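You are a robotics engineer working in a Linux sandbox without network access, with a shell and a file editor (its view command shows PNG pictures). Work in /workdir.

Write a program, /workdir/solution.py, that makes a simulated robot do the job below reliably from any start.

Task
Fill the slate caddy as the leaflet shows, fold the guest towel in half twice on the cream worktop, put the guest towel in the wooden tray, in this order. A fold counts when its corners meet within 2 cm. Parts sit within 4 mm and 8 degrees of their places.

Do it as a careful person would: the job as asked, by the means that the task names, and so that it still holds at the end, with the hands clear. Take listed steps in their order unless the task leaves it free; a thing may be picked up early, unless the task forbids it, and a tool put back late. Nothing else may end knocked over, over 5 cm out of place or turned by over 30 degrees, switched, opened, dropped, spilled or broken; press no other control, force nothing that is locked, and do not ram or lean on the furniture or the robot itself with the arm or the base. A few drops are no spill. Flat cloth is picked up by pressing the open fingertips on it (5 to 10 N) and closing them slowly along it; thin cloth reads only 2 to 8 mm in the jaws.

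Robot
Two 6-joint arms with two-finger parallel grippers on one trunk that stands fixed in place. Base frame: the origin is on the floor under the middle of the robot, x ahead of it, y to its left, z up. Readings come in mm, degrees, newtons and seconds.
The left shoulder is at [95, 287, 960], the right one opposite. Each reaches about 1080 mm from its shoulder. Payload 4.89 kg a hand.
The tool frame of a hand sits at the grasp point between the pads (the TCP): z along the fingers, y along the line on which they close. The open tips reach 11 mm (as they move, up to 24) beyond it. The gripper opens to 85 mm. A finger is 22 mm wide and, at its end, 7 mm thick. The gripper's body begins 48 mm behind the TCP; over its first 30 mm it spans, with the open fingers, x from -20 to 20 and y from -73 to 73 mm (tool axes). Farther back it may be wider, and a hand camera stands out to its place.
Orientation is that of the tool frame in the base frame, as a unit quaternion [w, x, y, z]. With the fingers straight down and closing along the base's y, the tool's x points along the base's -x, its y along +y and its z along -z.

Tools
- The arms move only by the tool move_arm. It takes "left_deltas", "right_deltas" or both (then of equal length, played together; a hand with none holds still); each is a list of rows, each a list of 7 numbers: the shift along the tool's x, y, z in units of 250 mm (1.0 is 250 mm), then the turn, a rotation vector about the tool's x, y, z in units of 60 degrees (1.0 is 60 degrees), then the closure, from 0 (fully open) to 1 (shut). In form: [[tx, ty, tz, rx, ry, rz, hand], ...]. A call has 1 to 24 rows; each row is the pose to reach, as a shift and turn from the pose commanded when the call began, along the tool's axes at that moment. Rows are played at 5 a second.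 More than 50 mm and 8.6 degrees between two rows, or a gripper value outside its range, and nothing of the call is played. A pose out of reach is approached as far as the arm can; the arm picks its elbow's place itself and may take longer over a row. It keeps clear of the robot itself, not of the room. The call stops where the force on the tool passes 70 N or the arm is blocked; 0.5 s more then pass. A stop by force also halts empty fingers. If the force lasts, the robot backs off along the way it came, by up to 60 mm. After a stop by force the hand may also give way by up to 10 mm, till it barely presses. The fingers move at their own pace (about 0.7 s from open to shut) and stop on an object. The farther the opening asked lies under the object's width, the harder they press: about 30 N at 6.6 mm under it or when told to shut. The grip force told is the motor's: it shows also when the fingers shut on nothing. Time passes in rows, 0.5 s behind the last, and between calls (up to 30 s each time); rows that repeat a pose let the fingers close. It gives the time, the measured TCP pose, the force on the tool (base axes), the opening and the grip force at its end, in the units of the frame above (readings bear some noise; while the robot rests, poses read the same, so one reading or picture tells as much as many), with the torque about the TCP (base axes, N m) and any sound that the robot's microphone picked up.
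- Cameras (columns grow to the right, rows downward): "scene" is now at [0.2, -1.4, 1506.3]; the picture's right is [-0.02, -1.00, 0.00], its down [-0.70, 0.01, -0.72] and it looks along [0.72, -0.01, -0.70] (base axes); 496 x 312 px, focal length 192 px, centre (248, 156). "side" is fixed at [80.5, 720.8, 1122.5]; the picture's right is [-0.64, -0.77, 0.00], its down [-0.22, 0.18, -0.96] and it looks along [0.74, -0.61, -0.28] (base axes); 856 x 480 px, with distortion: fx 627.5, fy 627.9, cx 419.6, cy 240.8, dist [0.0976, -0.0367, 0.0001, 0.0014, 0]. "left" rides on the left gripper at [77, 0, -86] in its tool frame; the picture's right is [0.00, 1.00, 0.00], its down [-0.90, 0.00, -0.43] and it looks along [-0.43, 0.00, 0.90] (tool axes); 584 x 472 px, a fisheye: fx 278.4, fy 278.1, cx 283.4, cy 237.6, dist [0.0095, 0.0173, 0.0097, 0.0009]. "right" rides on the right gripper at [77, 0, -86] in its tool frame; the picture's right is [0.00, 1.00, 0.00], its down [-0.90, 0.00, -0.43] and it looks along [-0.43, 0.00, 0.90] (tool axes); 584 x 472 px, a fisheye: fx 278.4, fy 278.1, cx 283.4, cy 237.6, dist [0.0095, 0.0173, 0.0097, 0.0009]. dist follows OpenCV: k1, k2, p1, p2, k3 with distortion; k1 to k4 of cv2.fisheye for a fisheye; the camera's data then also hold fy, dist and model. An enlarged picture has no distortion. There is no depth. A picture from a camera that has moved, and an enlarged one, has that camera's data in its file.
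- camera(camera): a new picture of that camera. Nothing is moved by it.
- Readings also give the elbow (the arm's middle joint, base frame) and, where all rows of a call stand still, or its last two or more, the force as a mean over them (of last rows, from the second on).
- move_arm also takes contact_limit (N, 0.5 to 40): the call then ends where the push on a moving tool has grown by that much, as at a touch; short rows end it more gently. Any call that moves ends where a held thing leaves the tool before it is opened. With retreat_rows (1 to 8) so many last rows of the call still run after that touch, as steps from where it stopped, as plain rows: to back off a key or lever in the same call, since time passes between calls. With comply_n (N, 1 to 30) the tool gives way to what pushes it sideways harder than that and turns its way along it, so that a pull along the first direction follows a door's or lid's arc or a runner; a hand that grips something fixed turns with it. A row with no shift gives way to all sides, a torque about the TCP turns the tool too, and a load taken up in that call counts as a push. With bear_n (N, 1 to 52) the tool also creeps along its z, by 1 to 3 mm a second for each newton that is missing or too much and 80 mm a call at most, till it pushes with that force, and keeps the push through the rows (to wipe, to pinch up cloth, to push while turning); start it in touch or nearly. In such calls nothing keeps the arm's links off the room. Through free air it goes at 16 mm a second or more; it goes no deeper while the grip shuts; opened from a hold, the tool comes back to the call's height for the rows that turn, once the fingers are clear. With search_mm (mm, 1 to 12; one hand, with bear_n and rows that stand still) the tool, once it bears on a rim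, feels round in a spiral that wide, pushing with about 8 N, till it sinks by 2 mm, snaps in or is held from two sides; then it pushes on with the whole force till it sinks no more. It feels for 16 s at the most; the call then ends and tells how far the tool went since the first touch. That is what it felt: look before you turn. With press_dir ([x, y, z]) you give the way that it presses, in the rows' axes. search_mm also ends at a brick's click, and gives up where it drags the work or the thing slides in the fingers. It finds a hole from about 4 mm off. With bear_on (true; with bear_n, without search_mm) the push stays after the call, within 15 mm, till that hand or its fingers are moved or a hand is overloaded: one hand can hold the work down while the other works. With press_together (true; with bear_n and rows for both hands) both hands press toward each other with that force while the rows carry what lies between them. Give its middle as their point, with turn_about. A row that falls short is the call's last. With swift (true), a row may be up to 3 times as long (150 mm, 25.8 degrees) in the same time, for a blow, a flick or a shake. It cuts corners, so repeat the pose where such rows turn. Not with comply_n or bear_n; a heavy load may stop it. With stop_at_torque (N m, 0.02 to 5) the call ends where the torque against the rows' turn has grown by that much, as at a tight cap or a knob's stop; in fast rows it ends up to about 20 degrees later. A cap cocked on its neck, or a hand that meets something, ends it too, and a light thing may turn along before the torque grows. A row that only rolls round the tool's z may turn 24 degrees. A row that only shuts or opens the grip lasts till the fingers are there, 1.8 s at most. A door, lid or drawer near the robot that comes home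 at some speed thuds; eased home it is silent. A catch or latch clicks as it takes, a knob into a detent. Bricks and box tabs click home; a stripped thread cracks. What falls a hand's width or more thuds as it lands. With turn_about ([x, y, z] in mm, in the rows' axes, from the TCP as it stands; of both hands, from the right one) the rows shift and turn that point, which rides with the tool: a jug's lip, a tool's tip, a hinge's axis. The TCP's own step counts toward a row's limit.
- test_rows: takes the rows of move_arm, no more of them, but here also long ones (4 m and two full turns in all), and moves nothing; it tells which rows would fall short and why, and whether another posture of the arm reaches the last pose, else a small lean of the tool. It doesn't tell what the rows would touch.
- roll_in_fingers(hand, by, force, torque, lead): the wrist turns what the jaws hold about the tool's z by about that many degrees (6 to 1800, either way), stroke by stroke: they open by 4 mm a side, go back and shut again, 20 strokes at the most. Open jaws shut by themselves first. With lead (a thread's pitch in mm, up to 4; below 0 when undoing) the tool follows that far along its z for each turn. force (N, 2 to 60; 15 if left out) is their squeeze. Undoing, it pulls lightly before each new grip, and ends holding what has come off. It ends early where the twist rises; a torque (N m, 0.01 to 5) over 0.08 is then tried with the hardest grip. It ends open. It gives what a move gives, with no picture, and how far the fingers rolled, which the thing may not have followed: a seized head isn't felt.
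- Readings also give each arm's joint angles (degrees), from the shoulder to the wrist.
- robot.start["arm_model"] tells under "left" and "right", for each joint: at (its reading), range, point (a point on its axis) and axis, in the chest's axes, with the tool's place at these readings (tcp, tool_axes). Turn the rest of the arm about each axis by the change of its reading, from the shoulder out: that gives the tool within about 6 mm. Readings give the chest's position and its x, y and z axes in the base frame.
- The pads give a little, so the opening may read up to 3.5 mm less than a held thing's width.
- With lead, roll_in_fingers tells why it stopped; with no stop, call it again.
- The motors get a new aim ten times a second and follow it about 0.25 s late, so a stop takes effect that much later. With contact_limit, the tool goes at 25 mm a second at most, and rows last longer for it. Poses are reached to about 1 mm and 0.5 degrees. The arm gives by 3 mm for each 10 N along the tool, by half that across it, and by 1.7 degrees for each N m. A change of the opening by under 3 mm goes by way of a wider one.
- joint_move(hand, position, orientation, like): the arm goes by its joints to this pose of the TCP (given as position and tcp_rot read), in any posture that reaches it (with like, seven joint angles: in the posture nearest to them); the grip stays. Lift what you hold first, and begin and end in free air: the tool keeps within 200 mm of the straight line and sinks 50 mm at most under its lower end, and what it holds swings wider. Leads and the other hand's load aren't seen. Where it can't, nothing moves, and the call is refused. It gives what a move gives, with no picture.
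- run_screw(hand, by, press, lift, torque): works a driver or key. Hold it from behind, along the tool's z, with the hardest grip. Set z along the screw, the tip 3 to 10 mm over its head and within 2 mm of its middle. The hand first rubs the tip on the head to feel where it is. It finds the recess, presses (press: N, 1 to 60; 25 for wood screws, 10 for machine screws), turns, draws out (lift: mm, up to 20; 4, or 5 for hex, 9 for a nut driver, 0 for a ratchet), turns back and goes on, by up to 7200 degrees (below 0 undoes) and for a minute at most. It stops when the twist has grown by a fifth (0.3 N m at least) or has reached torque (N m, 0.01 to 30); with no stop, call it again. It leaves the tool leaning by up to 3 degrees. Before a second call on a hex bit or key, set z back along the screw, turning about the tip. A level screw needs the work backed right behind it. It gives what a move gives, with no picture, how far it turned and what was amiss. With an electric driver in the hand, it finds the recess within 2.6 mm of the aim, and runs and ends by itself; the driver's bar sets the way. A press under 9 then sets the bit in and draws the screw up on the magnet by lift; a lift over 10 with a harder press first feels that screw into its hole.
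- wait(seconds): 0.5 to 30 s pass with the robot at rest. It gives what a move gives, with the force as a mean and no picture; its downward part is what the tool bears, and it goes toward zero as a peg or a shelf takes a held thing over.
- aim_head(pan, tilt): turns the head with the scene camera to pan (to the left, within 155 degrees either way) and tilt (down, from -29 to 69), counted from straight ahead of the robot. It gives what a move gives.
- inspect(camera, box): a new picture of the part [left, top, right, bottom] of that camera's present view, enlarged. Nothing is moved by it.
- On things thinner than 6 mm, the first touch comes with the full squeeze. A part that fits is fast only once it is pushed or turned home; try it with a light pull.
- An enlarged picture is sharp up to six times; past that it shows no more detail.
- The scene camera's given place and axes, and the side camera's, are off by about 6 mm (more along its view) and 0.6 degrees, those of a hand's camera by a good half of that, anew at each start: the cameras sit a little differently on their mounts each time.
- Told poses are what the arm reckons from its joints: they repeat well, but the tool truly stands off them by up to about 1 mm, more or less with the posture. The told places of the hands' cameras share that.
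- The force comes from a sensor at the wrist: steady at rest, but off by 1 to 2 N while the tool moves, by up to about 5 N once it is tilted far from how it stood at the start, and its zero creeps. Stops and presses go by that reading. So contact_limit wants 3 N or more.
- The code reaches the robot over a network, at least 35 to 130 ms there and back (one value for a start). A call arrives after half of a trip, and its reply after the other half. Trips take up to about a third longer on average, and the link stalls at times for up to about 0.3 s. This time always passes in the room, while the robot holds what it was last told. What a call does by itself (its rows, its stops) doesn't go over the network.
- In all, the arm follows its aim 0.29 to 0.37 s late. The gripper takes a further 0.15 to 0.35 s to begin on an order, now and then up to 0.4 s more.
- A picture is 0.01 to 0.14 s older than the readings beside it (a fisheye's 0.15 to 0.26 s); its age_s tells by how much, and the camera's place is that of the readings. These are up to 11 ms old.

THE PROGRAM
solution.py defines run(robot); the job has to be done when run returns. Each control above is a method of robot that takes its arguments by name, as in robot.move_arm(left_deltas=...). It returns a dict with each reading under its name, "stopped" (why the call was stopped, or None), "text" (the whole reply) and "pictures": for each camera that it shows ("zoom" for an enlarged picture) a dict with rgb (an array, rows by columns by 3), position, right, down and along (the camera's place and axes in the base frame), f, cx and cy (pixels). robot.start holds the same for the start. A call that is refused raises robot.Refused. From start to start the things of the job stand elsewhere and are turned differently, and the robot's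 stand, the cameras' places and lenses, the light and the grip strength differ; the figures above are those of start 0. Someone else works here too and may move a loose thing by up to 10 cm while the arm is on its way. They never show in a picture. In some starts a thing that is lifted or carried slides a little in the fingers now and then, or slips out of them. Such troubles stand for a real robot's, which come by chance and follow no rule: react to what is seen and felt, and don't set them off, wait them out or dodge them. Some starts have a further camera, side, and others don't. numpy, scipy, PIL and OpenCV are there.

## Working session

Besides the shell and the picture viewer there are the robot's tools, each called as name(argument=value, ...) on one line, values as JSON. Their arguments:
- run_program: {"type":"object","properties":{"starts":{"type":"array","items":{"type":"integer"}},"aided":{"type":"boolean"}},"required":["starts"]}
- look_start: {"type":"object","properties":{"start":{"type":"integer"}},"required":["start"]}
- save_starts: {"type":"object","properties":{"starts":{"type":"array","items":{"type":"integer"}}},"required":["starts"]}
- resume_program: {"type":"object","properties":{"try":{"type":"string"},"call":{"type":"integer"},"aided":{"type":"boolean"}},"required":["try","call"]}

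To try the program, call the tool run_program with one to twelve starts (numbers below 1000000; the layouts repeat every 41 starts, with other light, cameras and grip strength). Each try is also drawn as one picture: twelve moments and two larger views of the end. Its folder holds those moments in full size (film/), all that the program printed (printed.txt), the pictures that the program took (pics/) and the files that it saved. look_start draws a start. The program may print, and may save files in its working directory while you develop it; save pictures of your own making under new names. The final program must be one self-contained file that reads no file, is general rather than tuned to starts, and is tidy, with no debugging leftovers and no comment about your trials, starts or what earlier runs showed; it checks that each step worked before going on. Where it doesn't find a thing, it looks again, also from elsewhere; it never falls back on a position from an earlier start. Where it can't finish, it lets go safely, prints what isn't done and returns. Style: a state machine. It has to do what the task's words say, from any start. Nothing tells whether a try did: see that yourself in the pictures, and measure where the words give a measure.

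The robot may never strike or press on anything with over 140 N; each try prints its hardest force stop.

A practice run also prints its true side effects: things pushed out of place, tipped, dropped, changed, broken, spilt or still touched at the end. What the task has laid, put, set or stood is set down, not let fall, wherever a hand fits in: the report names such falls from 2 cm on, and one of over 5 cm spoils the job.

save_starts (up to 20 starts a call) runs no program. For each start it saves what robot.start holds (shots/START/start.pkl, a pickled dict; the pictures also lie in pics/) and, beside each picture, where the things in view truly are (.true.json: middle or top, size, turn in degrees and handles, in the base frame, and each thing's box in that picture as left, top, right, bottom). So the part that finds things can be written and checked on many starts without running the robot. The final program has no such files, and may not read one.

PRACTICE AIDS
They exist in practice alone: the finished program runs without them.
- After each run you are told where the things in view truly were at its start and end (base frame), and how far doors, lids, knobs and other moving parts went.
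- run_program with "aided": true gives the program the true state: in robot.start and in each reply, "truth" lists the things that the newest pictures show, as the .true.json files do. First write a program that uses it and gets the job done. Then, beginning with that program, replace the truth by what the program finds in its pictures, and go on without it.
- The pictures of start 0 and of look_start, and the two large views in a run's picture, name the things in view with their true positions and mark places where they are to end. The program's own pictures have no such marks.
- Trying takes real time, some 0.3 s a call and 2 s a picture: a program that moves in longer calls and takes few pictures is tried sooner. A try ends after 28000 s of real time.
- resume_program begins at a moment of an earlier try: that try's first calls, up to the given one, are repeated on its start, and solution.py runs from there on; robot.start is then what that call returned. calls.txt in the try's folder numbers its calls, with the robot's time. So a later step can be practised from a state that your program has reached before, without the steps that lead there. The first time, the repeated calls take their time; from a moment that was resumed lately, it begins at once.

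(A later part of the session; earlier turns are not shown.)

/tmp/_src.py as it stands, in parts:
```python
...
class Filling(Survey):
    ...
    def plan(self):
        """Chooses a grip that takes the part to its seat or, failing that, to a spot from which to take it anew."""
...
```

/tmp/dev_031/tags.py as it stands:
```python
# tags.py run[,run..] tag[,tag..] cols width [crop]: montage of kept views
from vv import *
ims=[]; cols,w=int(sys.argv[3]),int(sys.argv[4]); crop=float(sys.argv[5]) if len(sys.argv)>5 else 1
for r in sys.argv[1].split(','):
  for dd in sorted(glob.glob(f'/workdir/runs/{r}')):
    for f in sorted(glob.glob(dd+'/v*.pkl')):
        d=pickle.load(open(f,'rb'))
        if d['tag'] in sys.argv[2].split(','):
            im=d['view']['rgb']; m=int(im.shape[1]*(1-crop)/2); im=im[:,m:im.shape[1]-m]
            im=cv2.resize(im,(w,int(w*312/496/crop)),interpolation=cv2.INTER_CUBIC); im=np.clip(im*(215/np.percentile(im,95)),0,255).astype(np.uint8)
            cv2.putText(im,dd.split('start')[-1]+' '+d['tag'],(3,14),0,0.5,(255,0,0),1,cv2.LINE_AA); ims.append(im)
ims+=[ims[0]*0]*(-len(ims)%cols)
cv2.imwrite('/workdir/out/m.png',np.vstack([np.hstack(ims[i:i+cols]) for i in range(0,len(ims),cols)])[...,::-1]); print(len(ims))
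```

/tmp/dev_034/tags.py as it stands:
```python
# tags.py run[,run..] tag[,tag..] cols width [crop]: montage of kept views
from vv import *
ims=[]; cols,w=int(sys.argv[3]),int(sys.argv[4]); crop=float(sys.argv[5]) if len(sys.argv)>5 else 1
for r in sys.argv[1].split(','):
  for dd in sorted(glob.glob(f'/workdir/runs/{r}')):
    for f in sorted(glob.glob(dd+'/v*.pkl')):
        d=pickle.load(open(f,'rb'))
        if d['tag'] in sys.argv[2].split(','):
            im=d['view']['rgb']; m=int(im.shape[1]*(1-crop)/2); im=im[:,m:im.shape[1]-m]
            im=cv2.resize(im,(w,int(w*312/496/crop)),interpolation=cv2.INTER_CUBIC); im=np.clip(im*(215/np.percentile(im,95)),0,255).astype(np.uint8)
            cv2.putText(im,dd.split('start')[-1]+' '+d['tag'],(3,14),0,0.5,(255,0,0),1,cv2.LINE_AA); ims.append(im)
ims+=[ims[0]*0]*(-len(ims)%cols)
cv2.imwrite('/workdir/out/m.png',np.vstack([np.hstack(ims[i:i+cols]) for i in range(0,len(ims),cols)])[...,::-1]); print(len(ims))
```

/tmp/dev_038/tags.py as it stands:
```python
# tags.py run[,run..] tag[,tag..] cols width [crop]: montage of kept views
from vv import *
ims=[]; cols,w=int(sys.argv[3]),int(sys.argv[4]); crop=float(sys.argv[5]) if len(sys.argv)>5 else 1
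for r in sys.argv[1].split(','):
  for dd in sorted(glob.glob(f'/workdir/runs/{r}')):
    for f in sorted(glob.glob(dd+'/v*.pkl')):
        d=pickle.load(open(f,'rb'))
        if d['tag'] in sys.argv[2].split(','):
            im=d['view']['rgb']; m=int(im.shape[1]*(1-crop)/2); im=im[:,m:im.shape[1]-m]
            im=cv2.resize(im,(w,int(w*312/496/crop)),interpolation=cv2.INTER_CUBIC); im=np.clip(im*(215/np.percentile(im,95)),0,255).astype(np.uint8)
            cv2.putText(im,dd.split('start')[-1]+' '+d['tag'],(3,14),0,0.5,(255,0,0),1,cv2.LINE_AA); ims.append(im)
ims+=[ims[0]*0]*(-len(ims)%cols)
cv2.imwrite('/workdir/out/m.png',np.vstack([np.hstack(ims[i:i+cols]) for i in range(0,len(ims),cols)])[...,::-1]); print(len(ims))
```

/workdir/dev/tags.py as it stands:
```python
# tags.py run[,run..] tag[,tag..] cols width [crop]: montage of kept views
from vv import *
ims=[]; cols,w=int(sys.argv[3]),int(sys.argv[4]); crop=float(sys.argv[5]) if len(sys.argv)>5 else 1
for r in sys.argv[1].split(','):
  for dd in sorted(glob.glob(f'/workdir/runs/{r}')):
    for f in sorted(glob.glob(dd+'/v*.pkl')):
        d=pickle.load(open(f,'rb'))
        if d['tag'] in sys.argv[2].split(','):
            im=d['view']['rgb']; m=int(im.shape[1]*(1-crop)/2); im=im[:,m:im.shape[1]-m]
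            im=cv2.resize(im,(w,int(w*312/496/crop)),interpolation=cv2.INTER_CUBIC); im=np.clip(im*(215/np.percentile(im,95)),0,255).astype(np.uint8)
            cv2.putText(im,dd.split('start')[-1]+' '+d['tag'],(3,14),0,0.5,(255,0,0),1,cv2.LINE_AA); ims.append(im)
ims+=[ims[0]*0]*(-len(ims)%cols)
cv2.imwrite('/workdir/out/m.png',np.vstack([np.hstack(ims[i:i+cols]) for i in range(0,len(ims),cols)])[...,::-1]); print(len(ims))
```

View /workdir/out/m.png

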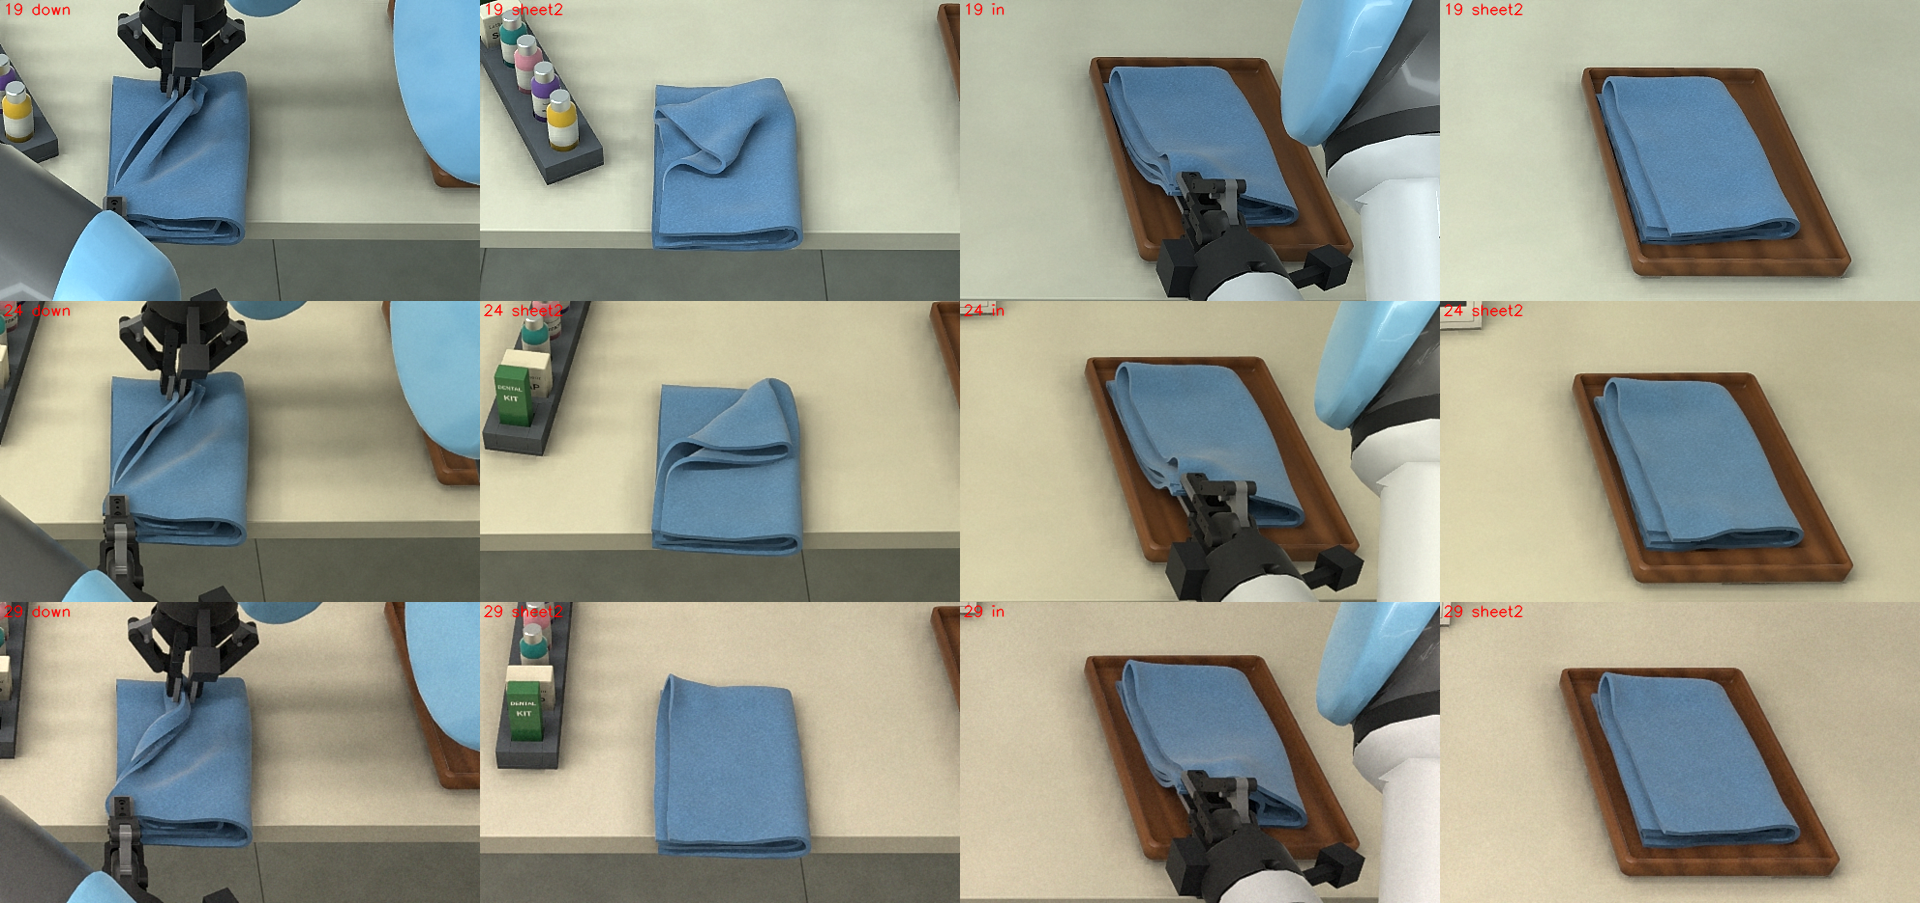

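```bash
cd /workdir; for f in runs/0{34,40}_*/log.txt; do awk -v n=$(basename $(dirname $f)) '/STATE fold_across/{f=1} f&&/\] near/{near=$4} f&&/\] pinch/{p=$0} f&&/\] down /{d=$0} f&&/towel sheet/{t=$NF} f&&/\] sheet /{split(d,a,"w"); sub(/.*\] pinch /,"",p); print n, near, "top", t, "|", p, "|", substr($0,index($0," w ")); f=0}' $f; done | cut -c1-220; dev/py dev/tags.py '040_start2[479],040_start3[0289],040_start7' top,sheet2 6 320 0.75
```

```text
034_start14 left top 779.0 | l [568, -290, 746] F[0.2, -0.2, -0.3] w4.8 r [754, -271, 770] F[-3.2, -4.1, 11.3] w6.1 |  w [144.1 144.7] l [201.5 198.2] skew -2.27 rough 0.87
034_start2 left top 779.0 | l [618, -187, 744] F[-1.6, -1.4, 0.8] w5.3 r [801, -170, 769] F[-0.7, -3.2, 10.6] w7.2 |  w [137.9 145.7] l [198.7 208.5] skew -3.24 rough 2.21
034_start21 left top 778.0 | l [618, -190, 745] F[2.4, -1.0, 4.7] w4.8 r [804, -167, 769] F[-3.1, -1.2, 11.8] w7.2 |  w [142.1 148.9] l [198.6 206.9] skew -5.96 rough 1.70
034_start26 left top 784.0 | l [568, -288, 744] F[3.0, -2.1, -1.3] w5.6 r [753, -271, 769] F[-1.6, -3.4, 9.9] w10.1 |  w [143.1 143.6] l [199.7 198.3] skew -3.67 rough 1.64
034_start27 left top 787.0 | l [569, -288, 746] F[3.4, 0.6, 3.4] w4.4 r [751, -271, 769] F[-0.8, -2.5, 10.8] w10.4 |  w [143.8 142.9] l [218.3 199.8] skew -3.25 rough 1.55
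034_start28 left top 778.0 | l [568, -189, 744] F[-0.3, -1.2, 1.1] w5.2 r [754, -169, 769] F[0.0, -3.9, 11.0] w8.3 |  w [142.5 146.7] l [197.6 203.7] skew -7.01 rough 1.74
034_start7 left top 780.0 | l [567, -140, 744] F[0.6, -2.4, 3.0] w4.7 r [754, -124, 770] F[-1.7, -3.3, 10.2] w8.1 |  w [142.6 149.8] l [201.9 202.8] skew -4.62 rough 1.29
040_start19 left top 782.0 | l [568, -245, 744] F[0.0, -2.7, 4.5] w4.8 r [753, -226, 770] F[-1.5, -4.8, 10.9] w3.1 |  w [137.2 145.0] l [176.4 198.0] skew -0.04 rough 2.89
040_start24 left top 788.0 | l [567, -292, 743] F[2.6, 2.2, -1.7] w5.2 r [754, -276, 770] F[-0.5, -3.0, 9.1] w3.7 |  w [137.4 145.1] l [179.2 201.8] skew -4.23 rough 4.28
040_start27 left top 772.0 | l [568, -296, 744] F[2.0, 0.6, 2.3] w4.8 r [753, -282, 770] F[-0.6, -1.6, 11.0] w4.0 |  w [140.3 148.1] l [196.3 196.8] skew -5.08 rough 3.66
040_start29 left top 778.0 | l [569, -290, 744] F[-2.2, -2.7, 0.1] w5.0 r [752, -274, 770] F[-2.1, -3.6, 9.0] w8.6 |  w [145.7 141.8] l [204.5 191.8] skew -1.93 rough 2.53
040_start30 left top 776.0 | l [567, -293, 743] F[3.0, -4.9, -0.9] w5.2 r [751, -279, 769] F[-0.4, -2.7, 10.3] w4.4 |  w [139.5 143.6] l [202.1 189.6] skew -4.74 rough 5.18
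040_start30 left top 776.0 | l [567, -292, 744] F[3.7, -5.3, 0.0] w5.2 r [752, -272, 769] F[-2.0, -4.7, 10.2] w11.2 |  w [146.9 141.0] l [199.9 188.9] skew -3.00 rough 2.80
040_start32 left top 779.0 | l [567, -289, 744] F[0.9, -1.1, 0.0] w5.2 r [750, -275, 770] F[-1.5, -3.3, 8.9] w4.0 |  w [146.6 143.4] l [209.0 181.4] skew -3.78 rough 3.28
040_start38 left top 772.0 | l [569, -291, 744] F[0.0, -4.5, -1.0] w5.2 r [755, -275, 769] F[-0.1, -3.8, 10.6] w4.9 |  w [144.2 142.1] l [200.9 186.1] skew -1.77 rough 2.20
040_start39 left top 790.0 | l [568, -291, 745] F[2.8, -3.8, 4.4] w5.2 r [750, -277, 770] F[-0.5, -2.7, 9.1] w3.2 |  w [138.3 145.6] l [180.6 199.7] skew -0.04 rough 3.99
040_start7 left top 778.0 | l [568, -142, 743] F[2.2, -2.5, 2.9] w5.3 r [752, -124, 769] F[-3.4, -3.3, 10.6] w7.1 |  w [143.5 145.6] l [198.3 197.1] skew -1.65 rough 1.65
30
```

View /workdir/out/m.png

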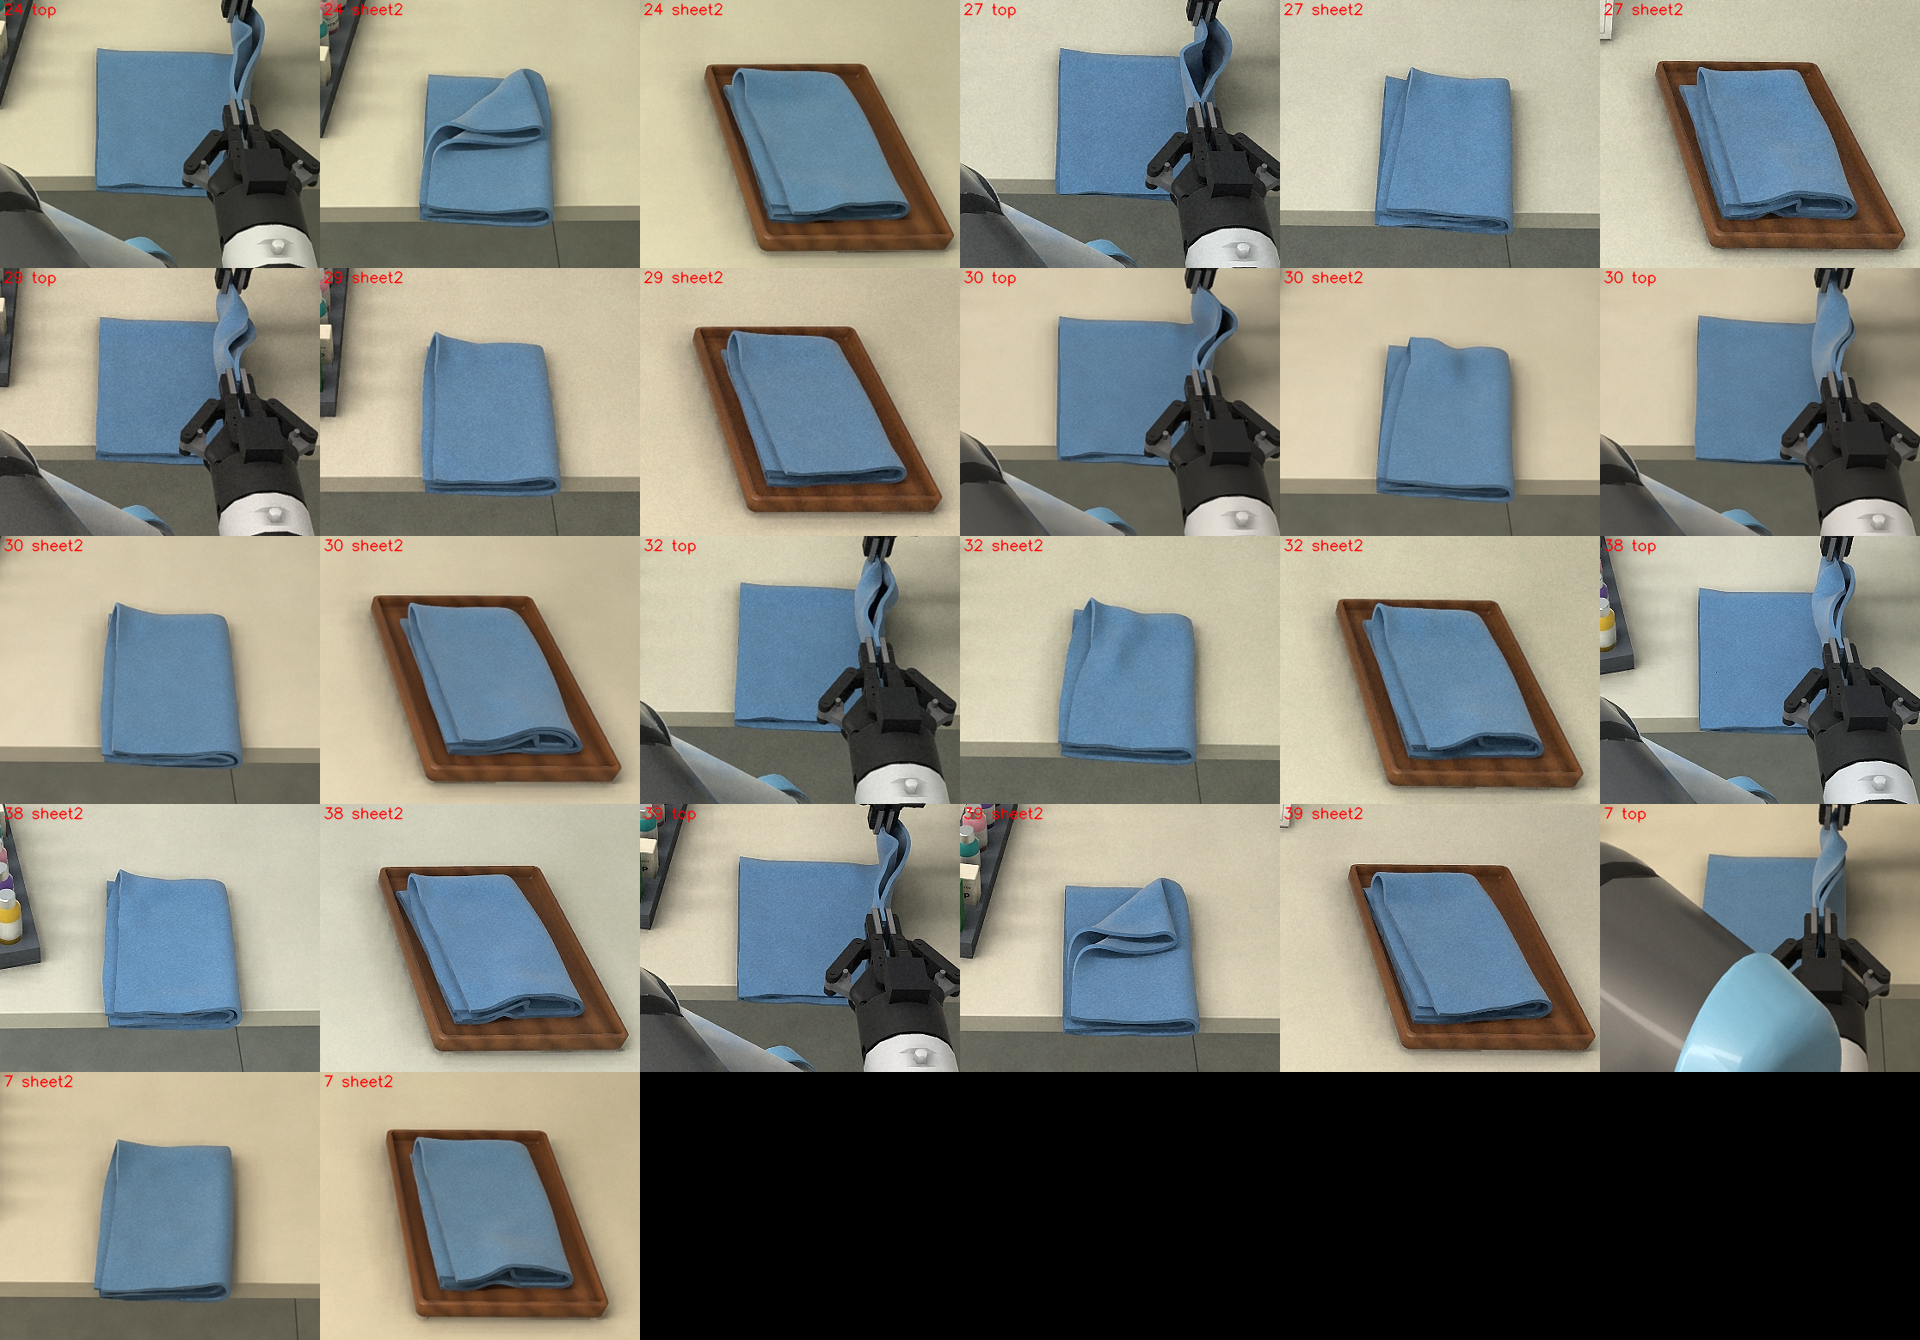

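```bash
cd /workdir/dev
sed -n 1,235p c_shapes.py; cat vv.py ld.py
```

```text
# ----------------------------------------------------------------------------
# Shapes, and fitting them to the edges in pictures
# ----------------------------------------------------------------------------

def stroke(a, b, spacing=2.5):
    """Points along a straight edge, each followed by the edge's direction."""
    a, b = np.array(a, float), np.array(b, float)
    count = int(np.clip(dist(a, b) / spacing, 2, 40))
    points = a + (b - a) * np.linspace(0, 1, count + 2)[1:-1, None]
    return np.hstack([points, np.tile(unit(b - a), (count, 1))])


def ring(middle, radius, first=0.0, last=360.0, spacing=3.0):
    """Points along a level arc, each followed by the arc's direction."""
    count = max(2, int(np.radians(last - first) * radius / spacing))
    c, s = heading(first + (last - first) * (np.arange(count) + 0.5) / count)
    return np.column_stack([middle[0] + radius * c, middle[1] + radius * s, np.full(count, middle[2]), -s, c, 0 * c])


def box_edges(size, eye, rounding=0.0, creases=False):
    """The outline of a box with rounded edges that stands on the origin and, with creases, the edges within it."""
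    half, middle = size / 2 - rounding, UP * size[2] / 2
    strokes = []
    for k in range(3):
        i, j = (k + 1) % 3, (k + 2) % 3
        for side_i, side_j in ((-1, -1), (-1, 1), (1, -1), (1, 1)):
            faces = sum(side * (eye - middle)[axis] > half[axis] for side, axis in ((side_i, i), (side_j, j)))
            if faces == 1 or (faces == 2 and creases):
                ends, out = np.zeros((2, 3)), np.zeros(3)
                out[i], out[j] = side_i, side_j
                ends[:] = out * half
                ends[:, k] = -half[k], half[k]
                if faces == 1:
                    sideways = np.cross(ends[1] - ends[0], ends[0] + middle - eye)
                    out = sideways * np.sign(sideways @ out)
                strokes.append(stroke(*(ends + middle + rounding * unit(out))))
    return np.vstack(strokes)


class Thing:
    """A box-like thing. p is the middle of its foot, and the columns of R are its own axes."""

    def __init__(self, name, size, rounding=0.0):
        self.name, self.size, self.rounding = name, np.array(size, float), rounding
        self.p, self.R = None, np.eye(3)

    def world(self, points):
        return np.asarray(points) @ self.R.T + self.p

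    def own(self, points):
        return (np.asarray(points) - self.p) @ self.R

    @property
    def middle(self):
        return self.world([0, 0, self.size[2] / 2])

    @property
    def large(self):
        return self.size.max() > 150

    @property
    def standing(self):
        return self.R[2, 2] > 0.9

    def stances(self):
        """The ways in which it can rest on the table, as its axes."""
        on_side = turn([0, 90, 0])
        return [np.eye(3), on_side, on_side @ spin(90)]

    def rest(self, xy, R):
        """Puts it on the table with these axes and its middle over xy."""
        self.R = R
        self.p = at(xy, TABLE_Z + np.abs(R[2]) @ self.size / 2) - R[:, 2] * self.size[2] / 2

    def room(self, points):
        """How far these points are outside it."""
        beyond = np.abs(self.own(points) - UP * self.size[2] / 2) - self.size / 2
        return np.linalg.norm(np.maximum(beyond, 0), axis=-1) + np.minimum(beyond.max(axis=-1), 0)

    def hides(self, eye, points):
        """Whether it stands between the eye and each point."""
        half = self.size / 2 + 1.5
        start = self.own(eye) - UP * self.size[2] / 2
        way = self.own(points) - self.own(eye) + 1e-9
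        a, b = (-half - start) / way, (half - start) / way
        enter, leave = np.minimum(a, b).max(axis=-1), np.maximum(a, b).min(axis=-1)
        return (enter < leave) & (enter < 1) & (leave > 0)

    def edges(self, eye):
        """The edges that show from this eye, all in its own axes."""
        return box_edges(self.size, eye, self.rounding, creases=True)

    def inside(self):
        """Points that show its colour from all sides, in its own axes."""
        return self.size * np.mgrid[-0.3:0.31:0.6, -0.3:0.31:0.3, 0.3:0.71:0.2].reshape(3, -1).T


class Bottle(Thing):
    RADIUS, FOOT_RADIUS, CAP_RADIUS = 13.7, 13.0, 9.3
    LABEL, SHOULDER, CAP_FOOT = (25.3, 51.6), 61.0, 68.0

    def __init__(self, name):
        super().__init__(name, (2 * self.RADIUS, 2 * self.RADIUS, 81.0))

    def stances(self):
        return super().stances()[:2]

    def room(self, points):
        own = self.own(points)
        beyond = np.stack([np.linalg.norm(own[..., :2], axis=-1) - self.RADIUS,
                           np.abs(own[..., 2] - self.size[2] / 2) - self.size[2] / 2], axis=-1)
        return np.linalg.norm(np.maximum(beyond, 0), axis=-1) + np.minimum(beyond.max(axis=-1), 0)

    def hides(self, eye, points):
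        start = self.own(eye)
        way = self.own(points) - start + 1e-9
        square = np.sum(way[..., :2] ** 2, axis=-1)
        nearest = -(way[..., :2] @ start[:2]) / square
        hit = False
        for radius, top in ((self.RADIUS + 1.5, self.CAP_FOOT - 2), (self.CAP_RADIUS + 1.5, self.size[2] + 1.5)):
            chord = np.sqrt(np.maximum(nearest ** 2 - (start[:2] @ start[:2] - radius ** 2) / square, 0))
            a, b = -start[2] / way[..., 2], (top - start[2]) / way[..., 2]
            enter, leave = np.maximum(nearest - chord, np.minimum(a, b)), np.minimum(nearest + chord, np.maximum(a, b))
            hit = hit | ((enter < leave) & (enter < 1) & (leave > 0))
        return hit

    def edges(self, eye):
        facing, top = bearing(eye), self.size[2]
        half = np.degrees(np.arccos(min(1.0, self.RADIUS / np.linalg.norm(eye[:2]))))
        steep = np.degrees(np.arctan2(eye[2] - self.SHOULDER, np.linalg.norm(eye[:2])))
        parts = [ring((0, 0, top), self.CAP_RADIUS)] if steep > 0 else []
        if steep > 83:
            return np.vstack(parts + [ring((0, 0, self.SHOULDER), self.RADIUS)])
        parts += [ring((0, 0, z), radius, facing - half, facing + half) for z, radius in
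                  ((0.5, self.FOOT_RADIUS), (self.LABEL[0], self.RADIUS), (self.LABEL[1], self.RADIUS),
                   (self.CAP_FOOT, self.CAP_RADIUS))]
        for sign in (-1, 1):
            side = heading(facing + sign * half) * self.RADIUS
            parts += [stroke(at(side, low), at(side, high)) for low, high in
                      ((2, self.LABEL[0]), (self.LABEL[1], self.SHOULDER))]
            if steep > 55:
                parts.append(ring((0, 0, self.SHOULDER), self.RADIUS, *sorted(facing + sign * np.array([half, 125]))))
        return np.vstack(parts)

    def inside(self):
        return ring((0, 0, 60.0), 12.0, spacing=6.0)[:, :3]


class Caddy(Thing):
    """Its x runs from the round holes to the slots."""

    HOLES, HOLE_RADIUS = (22.0, -22.0, -66.0, -110.0), 14.6
    SLOTS = ((111.0, 19.5, 31.5), (65.0, 25.5, 47.5))
    FLOOR = 6.0

    def __init__(self):
        super().__init__("caddy", (270.0, 60.0, 26.0))
        self.load = []

    def stances(self):
        return [np.eye(3)]

    def seat(self, index):
        """Where the foot of a part belongs, counted from the slots, in its own axes."""
        return np.array([([x for x, _, _ in self.SLOTS] + list(self.HOLES))[index], 0, self.FLOOR])

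    def fill(self, seats):
        """Notes the parts that ride in it, given by their seats."""
        self.load = [copy(part) for part in seats.values()]
        for index, part in zip(seats, self.load):
            part.p, part.R = self.seat(index), np.eye(3)

    def edges(self, eye):
        top = self.size[2]
        parts = [box_edges(self.size, eye)] + [ring((x, 0, top), self.HOLE_RADIUS) for x in self.HOLES]
        for x, thick, wide in self.SLOTS:
            corners = [(x + a * thick / 2, b * wide / 2, top) for a, b in ((-1, -1), (1, -1), (1, 1), (-1, 1))]
            parts += [stroke(corners[k - 1], corners[k]) for k in range(4)]
        edges = np.vstack(parts)
        for part in self.load:
            edges = edges[~part.hides(eye, edges[:, :3])]
        return edges

    def inside(self):
        return np.mgrid[-120:121:30, -26:27:52, 24:25].reshape(3, -1).T


class Tray(Thing):
    FLOOR = 6.0

    def __init__(self):
        super().__init__("tray", (270.0, 190.0, 22.0))

    def stances(self):
        return [np.eye(3)]

    def edges(self, eye):
        rim, foot = box_edges(self.size, eye, 3.0), box_edges(self.size, eye, 5.5)
        return np.vstack([rim[rim[:, 2] > 15], foot[foot[:, 2] < 6]])


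class Leaflet(Thing):
    """A sheet that leans back, with a dark strip that shows the filled caddy from above."""

    STRIP, RINGS = ((-9.0, 30.0), (-193.0, 71.0)), (-116.0, -86.0, -56.0, -26.0)

    def __init__(self):
        super().__init__("leaflet", (193.0, 420.0, 265.0))

    def on_sheet(self, y, height):
        back, up = heading(62.0)
        return np.stack(np.broadcast_arrays(height * back - self.size[0] / 2, y, height * up), axis=-1)

    def stances(self):
        return [np.eye(3)]

    def room(self, points):
        return np.maximum(super().room(points), (self.own(points) - self.on_sheet(0, 0)) @ turn([0, -62, 0])[:, 2])

    def edges(self, eye):
        parts = []
        for (left, low), (right, high) in (self.STRIP, ((210.0, 5.0), (-210.0, 305.0))):
            corners = self.on_sheet(np.array([left, right, right, left]), np.array([low, low, high, high]))
            parts += [stroke(corners[k - 1], corners[k]) for k in range(4)]
        return np.vstack(parts)

    def inside(self):
        return self.on_sheet(np.array([-15.0, -71.0, -131.0, -187.0])[:, None], np.array([36.0, 65.0])).reshape(-1, 3)


class Worktop(Thing):
    """Only its front edge is measured."""

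# helpers to replay views saved by Spy.keep
import sys,time,os; sys.path.insert(0,'/workdir/dev')
from ld import *
_files=['a_base.py','b_view.py','c_shapes.py','d_find.py','f_grip.py','g_caddy.py']+sorted(os.path.basename(f) for f in glob.glob('/workdir/dev/[hi]_*.py'))
NS=load(*_files); NS['note']=lambda *a:None
globals().update(NS)
def mkthing(n):
    return {'dental kit':lambda:Thing('dental kit',(18,30,85),0.5),'soap':lambda:Thing('soap',(24,46,60),1.5),'caddy':Caddy,'tray':Tray,'leaflet':Leaflet}.get(n,lambda:Bottle(n))()
def loadv(f):
    d=pickle.load(open(f,'rb')); v=View.__new__(View); vars(v).update(d['view']); c=Camera(); c.error=d['error']; c.white=d['white']; v.camera=c
    v.smooth=cv2.GaussianBlur(v.rgb.astype(np.float32),(0,0),0.7); v.screens=[]
    for p,r in d['screens']:
        L=Limbs.__new__(Limbs); L.p,L.radii=p,r; v.screens.append(L)
    T={}
    for n,(p,R) in d['things'].items():
        T[n]=mkthing(n); T[n].p,T[n].R=p,R
    return v,T,d
def draw(V,ths,k=2,others=None,col=(255,0,0)):
    im=cv2.resize(V.rgb,None,fx=k,fy=k,interpolation=cv2.INTER_CUBIC)
    for t in ths:
        if t.p is None: continue
        P=t.world(t.edges(t.own(V.origin))[:,:3]); H=hidden(V,P,t,others or [])
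        for u,h in zip(V.project(P),H):
            if abs(u).max()<3000: cv2.circle(im,tuple(np.round(((u+0.5)*k-0.5)*16).astype(int)),12,(0,160,255) if h else col,-1,cv2.LINE_AA,4)
    return im
def dots(im,V,P,k=2,col=(255,0,0),r=3):
    for u in V.project(np.atleast_2d(P)):
        if abs(u).max()<3000: cv2.circle(im,tuple(np.round(((u+0.5)*k-0.5)*16).astype(int)),int(16*r),col,-1,cv2.LINE_AA,4)
    return im
import sys; sys.path.insert(0,'/workdir/dev')
from lib import *
import glob as _g
def load(*names):
    ns={}
    src=''.join(open(f'/workdir/dev/{n}').read() for n in names)
    open('/tmp/_src.py','w').write(src)
    exec(compile(src,'/tmp/_src.py','exec'),ns); return ns
```

```bash
cd /workdir; wc -l dev/*.py; ls
```

```text
0:(820,-335) g504 p383; 1:(770,-435) g363 p589; 2:(820,-335) g435 p556; 3:(770,-435) g365 p494; 4:(770,-335) g430 p616; 5:(770,-285) g368 p505; 6:(820,-335) g477 p423; 7:(770,-285) g457 p379; 8:(770,-335) g388 p403; 9:(770,-335) g434 p557; 10:(770,-335) g384 p601; 11:(820,-435) g406 p598; 12:(820,-335) g394 p567; 13:(770,-235) g453 p335; 14:(770,-435) g393 p547; 15:(770,-435) g377 p597; 16:(770,-235) g424 p601; 17:(770,-235) g369 p524; 18:(770,-435) g421 p574; 19:(770,-385) g367 p589; 20:(770,-435) g494 p449; 21:(820,-335) g421 p590; 22:(770,-435) g396 p637; 23:(770,-235) g453 p613; 24:(770,-435) g383 p549; 25:(770,-435) g471 p348; 26:(770,-435) g392 p526; 27:(770,-435) g515 p403; 28:(770,-335) g374 p564; 29:(770,-435) g410 p520; 30:(770,-435) g446 p643; 31:(770,-435) g469 p311; 32:(770,-435) g482 p443; 33:(820,-385) g498 p360; 34:(770,-235) g499 p378; 35:(770,-335) g485 p375; 36:(770,-285) g398 p530; 37:(770,-435) g510 p386; 38:(770,-435) g388 p583; 39:(770,-435) g375 p512; 40:(770,-285) g395 p645
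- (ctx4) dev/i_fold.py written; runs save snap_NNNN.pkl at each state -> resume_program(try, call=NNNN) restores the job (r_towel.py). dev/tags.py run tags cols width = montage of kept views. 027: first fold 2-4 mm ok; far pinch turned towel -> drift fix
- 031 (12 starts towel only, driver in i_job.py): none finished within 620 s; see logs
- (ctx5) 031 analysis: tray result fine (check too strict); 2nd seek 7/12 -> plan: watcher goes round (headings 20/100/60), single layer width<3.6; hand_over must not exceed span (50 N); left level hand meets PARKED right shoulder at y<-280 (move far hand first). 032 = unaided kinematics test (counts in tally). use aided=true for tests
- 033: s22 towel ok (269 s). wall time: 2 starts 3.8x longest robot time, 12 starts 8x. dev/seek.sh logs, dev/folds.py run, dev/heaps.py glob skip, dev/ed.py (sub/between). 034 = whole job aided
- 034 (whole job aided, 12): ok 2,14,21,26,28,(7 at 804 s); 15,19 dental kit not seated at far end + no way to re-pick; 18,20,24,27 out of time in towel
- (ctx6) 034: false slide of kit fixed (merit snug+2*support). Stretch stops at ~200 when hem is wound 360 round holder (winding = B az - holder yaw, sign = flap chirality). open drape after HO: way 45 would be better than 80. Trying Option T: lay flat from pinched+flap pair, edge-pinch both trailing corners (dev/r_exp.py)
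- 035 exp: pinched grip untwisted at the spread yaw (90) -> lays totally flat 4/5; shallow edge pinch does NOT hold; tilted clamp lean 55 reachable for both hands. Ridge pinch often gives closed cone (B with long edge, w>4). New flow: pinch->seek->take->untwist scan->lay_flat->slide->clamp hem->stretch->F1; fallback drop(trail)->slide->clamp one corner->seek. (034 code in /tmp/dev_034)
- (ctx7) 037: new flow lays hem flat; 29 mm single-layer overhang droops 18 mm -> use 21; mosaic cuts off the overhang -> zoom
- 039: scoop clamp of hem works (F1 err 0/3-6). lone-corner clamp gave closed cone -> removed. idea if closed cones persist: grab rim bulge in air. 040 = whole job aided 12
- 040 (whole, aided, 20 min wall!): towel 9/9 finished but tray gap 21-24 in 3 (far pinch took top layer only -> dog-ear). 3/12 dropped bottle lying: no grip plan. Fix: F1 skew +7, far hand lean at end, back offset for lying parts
   286 dev/a_base.py
   144 dev/b_view.py
   367 dev/c_shapes.py
   216 dev/d_find.py
    27 dev/e1.py
    16 dev/e10.py
    16 dev/e11.py
    34 dev/e12.py
     9 dev/e13.py
    21 dev/e14.py
    15 dev/e15.py
    28 dev/e2.py
    58 dev/e3.py
    31 dev/e4.py
    47 dev/e5.py
    18 dev/e6.py
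    71 dev/e7.py
    23 dev/e8.py
    24 dev/e9.py
     4 dev/ed.py
    82 dev/f_grip.py
    17 dev/folds.py
   459 dev/g_caddy.py
   159 dev/h_cloth.py
   412 dev/h_spread.py
    20 dev/hang.py
    20 dev/heaps.py
   228 dev/i_fold.py
    54 dev/i_job.py
     8 dev/ld.py
    11 dev/lib.py
    17 dev/mont.py
     6 dev/r_all.py
    11 dev/r_caddy.py
    65 dev/r_exp.py
     7 dev/r_towel.py
    33 dev/s1.py
    12 dev/summ.py
    19 dev/t_find.py
    25 dev/t_kin.py
    13 dev/tags.py
    23 dev/tcal.py
    19 dev/v_scan.py
    29 dev/vv.py
    77 dev/x0.py
    44 dev/x_dev.py
    23 dev/x_fold.py
    92 dev/x_log.py
  3440 total
__pycache__
dev
out
pics
runs
shots
solution.py
start0
```

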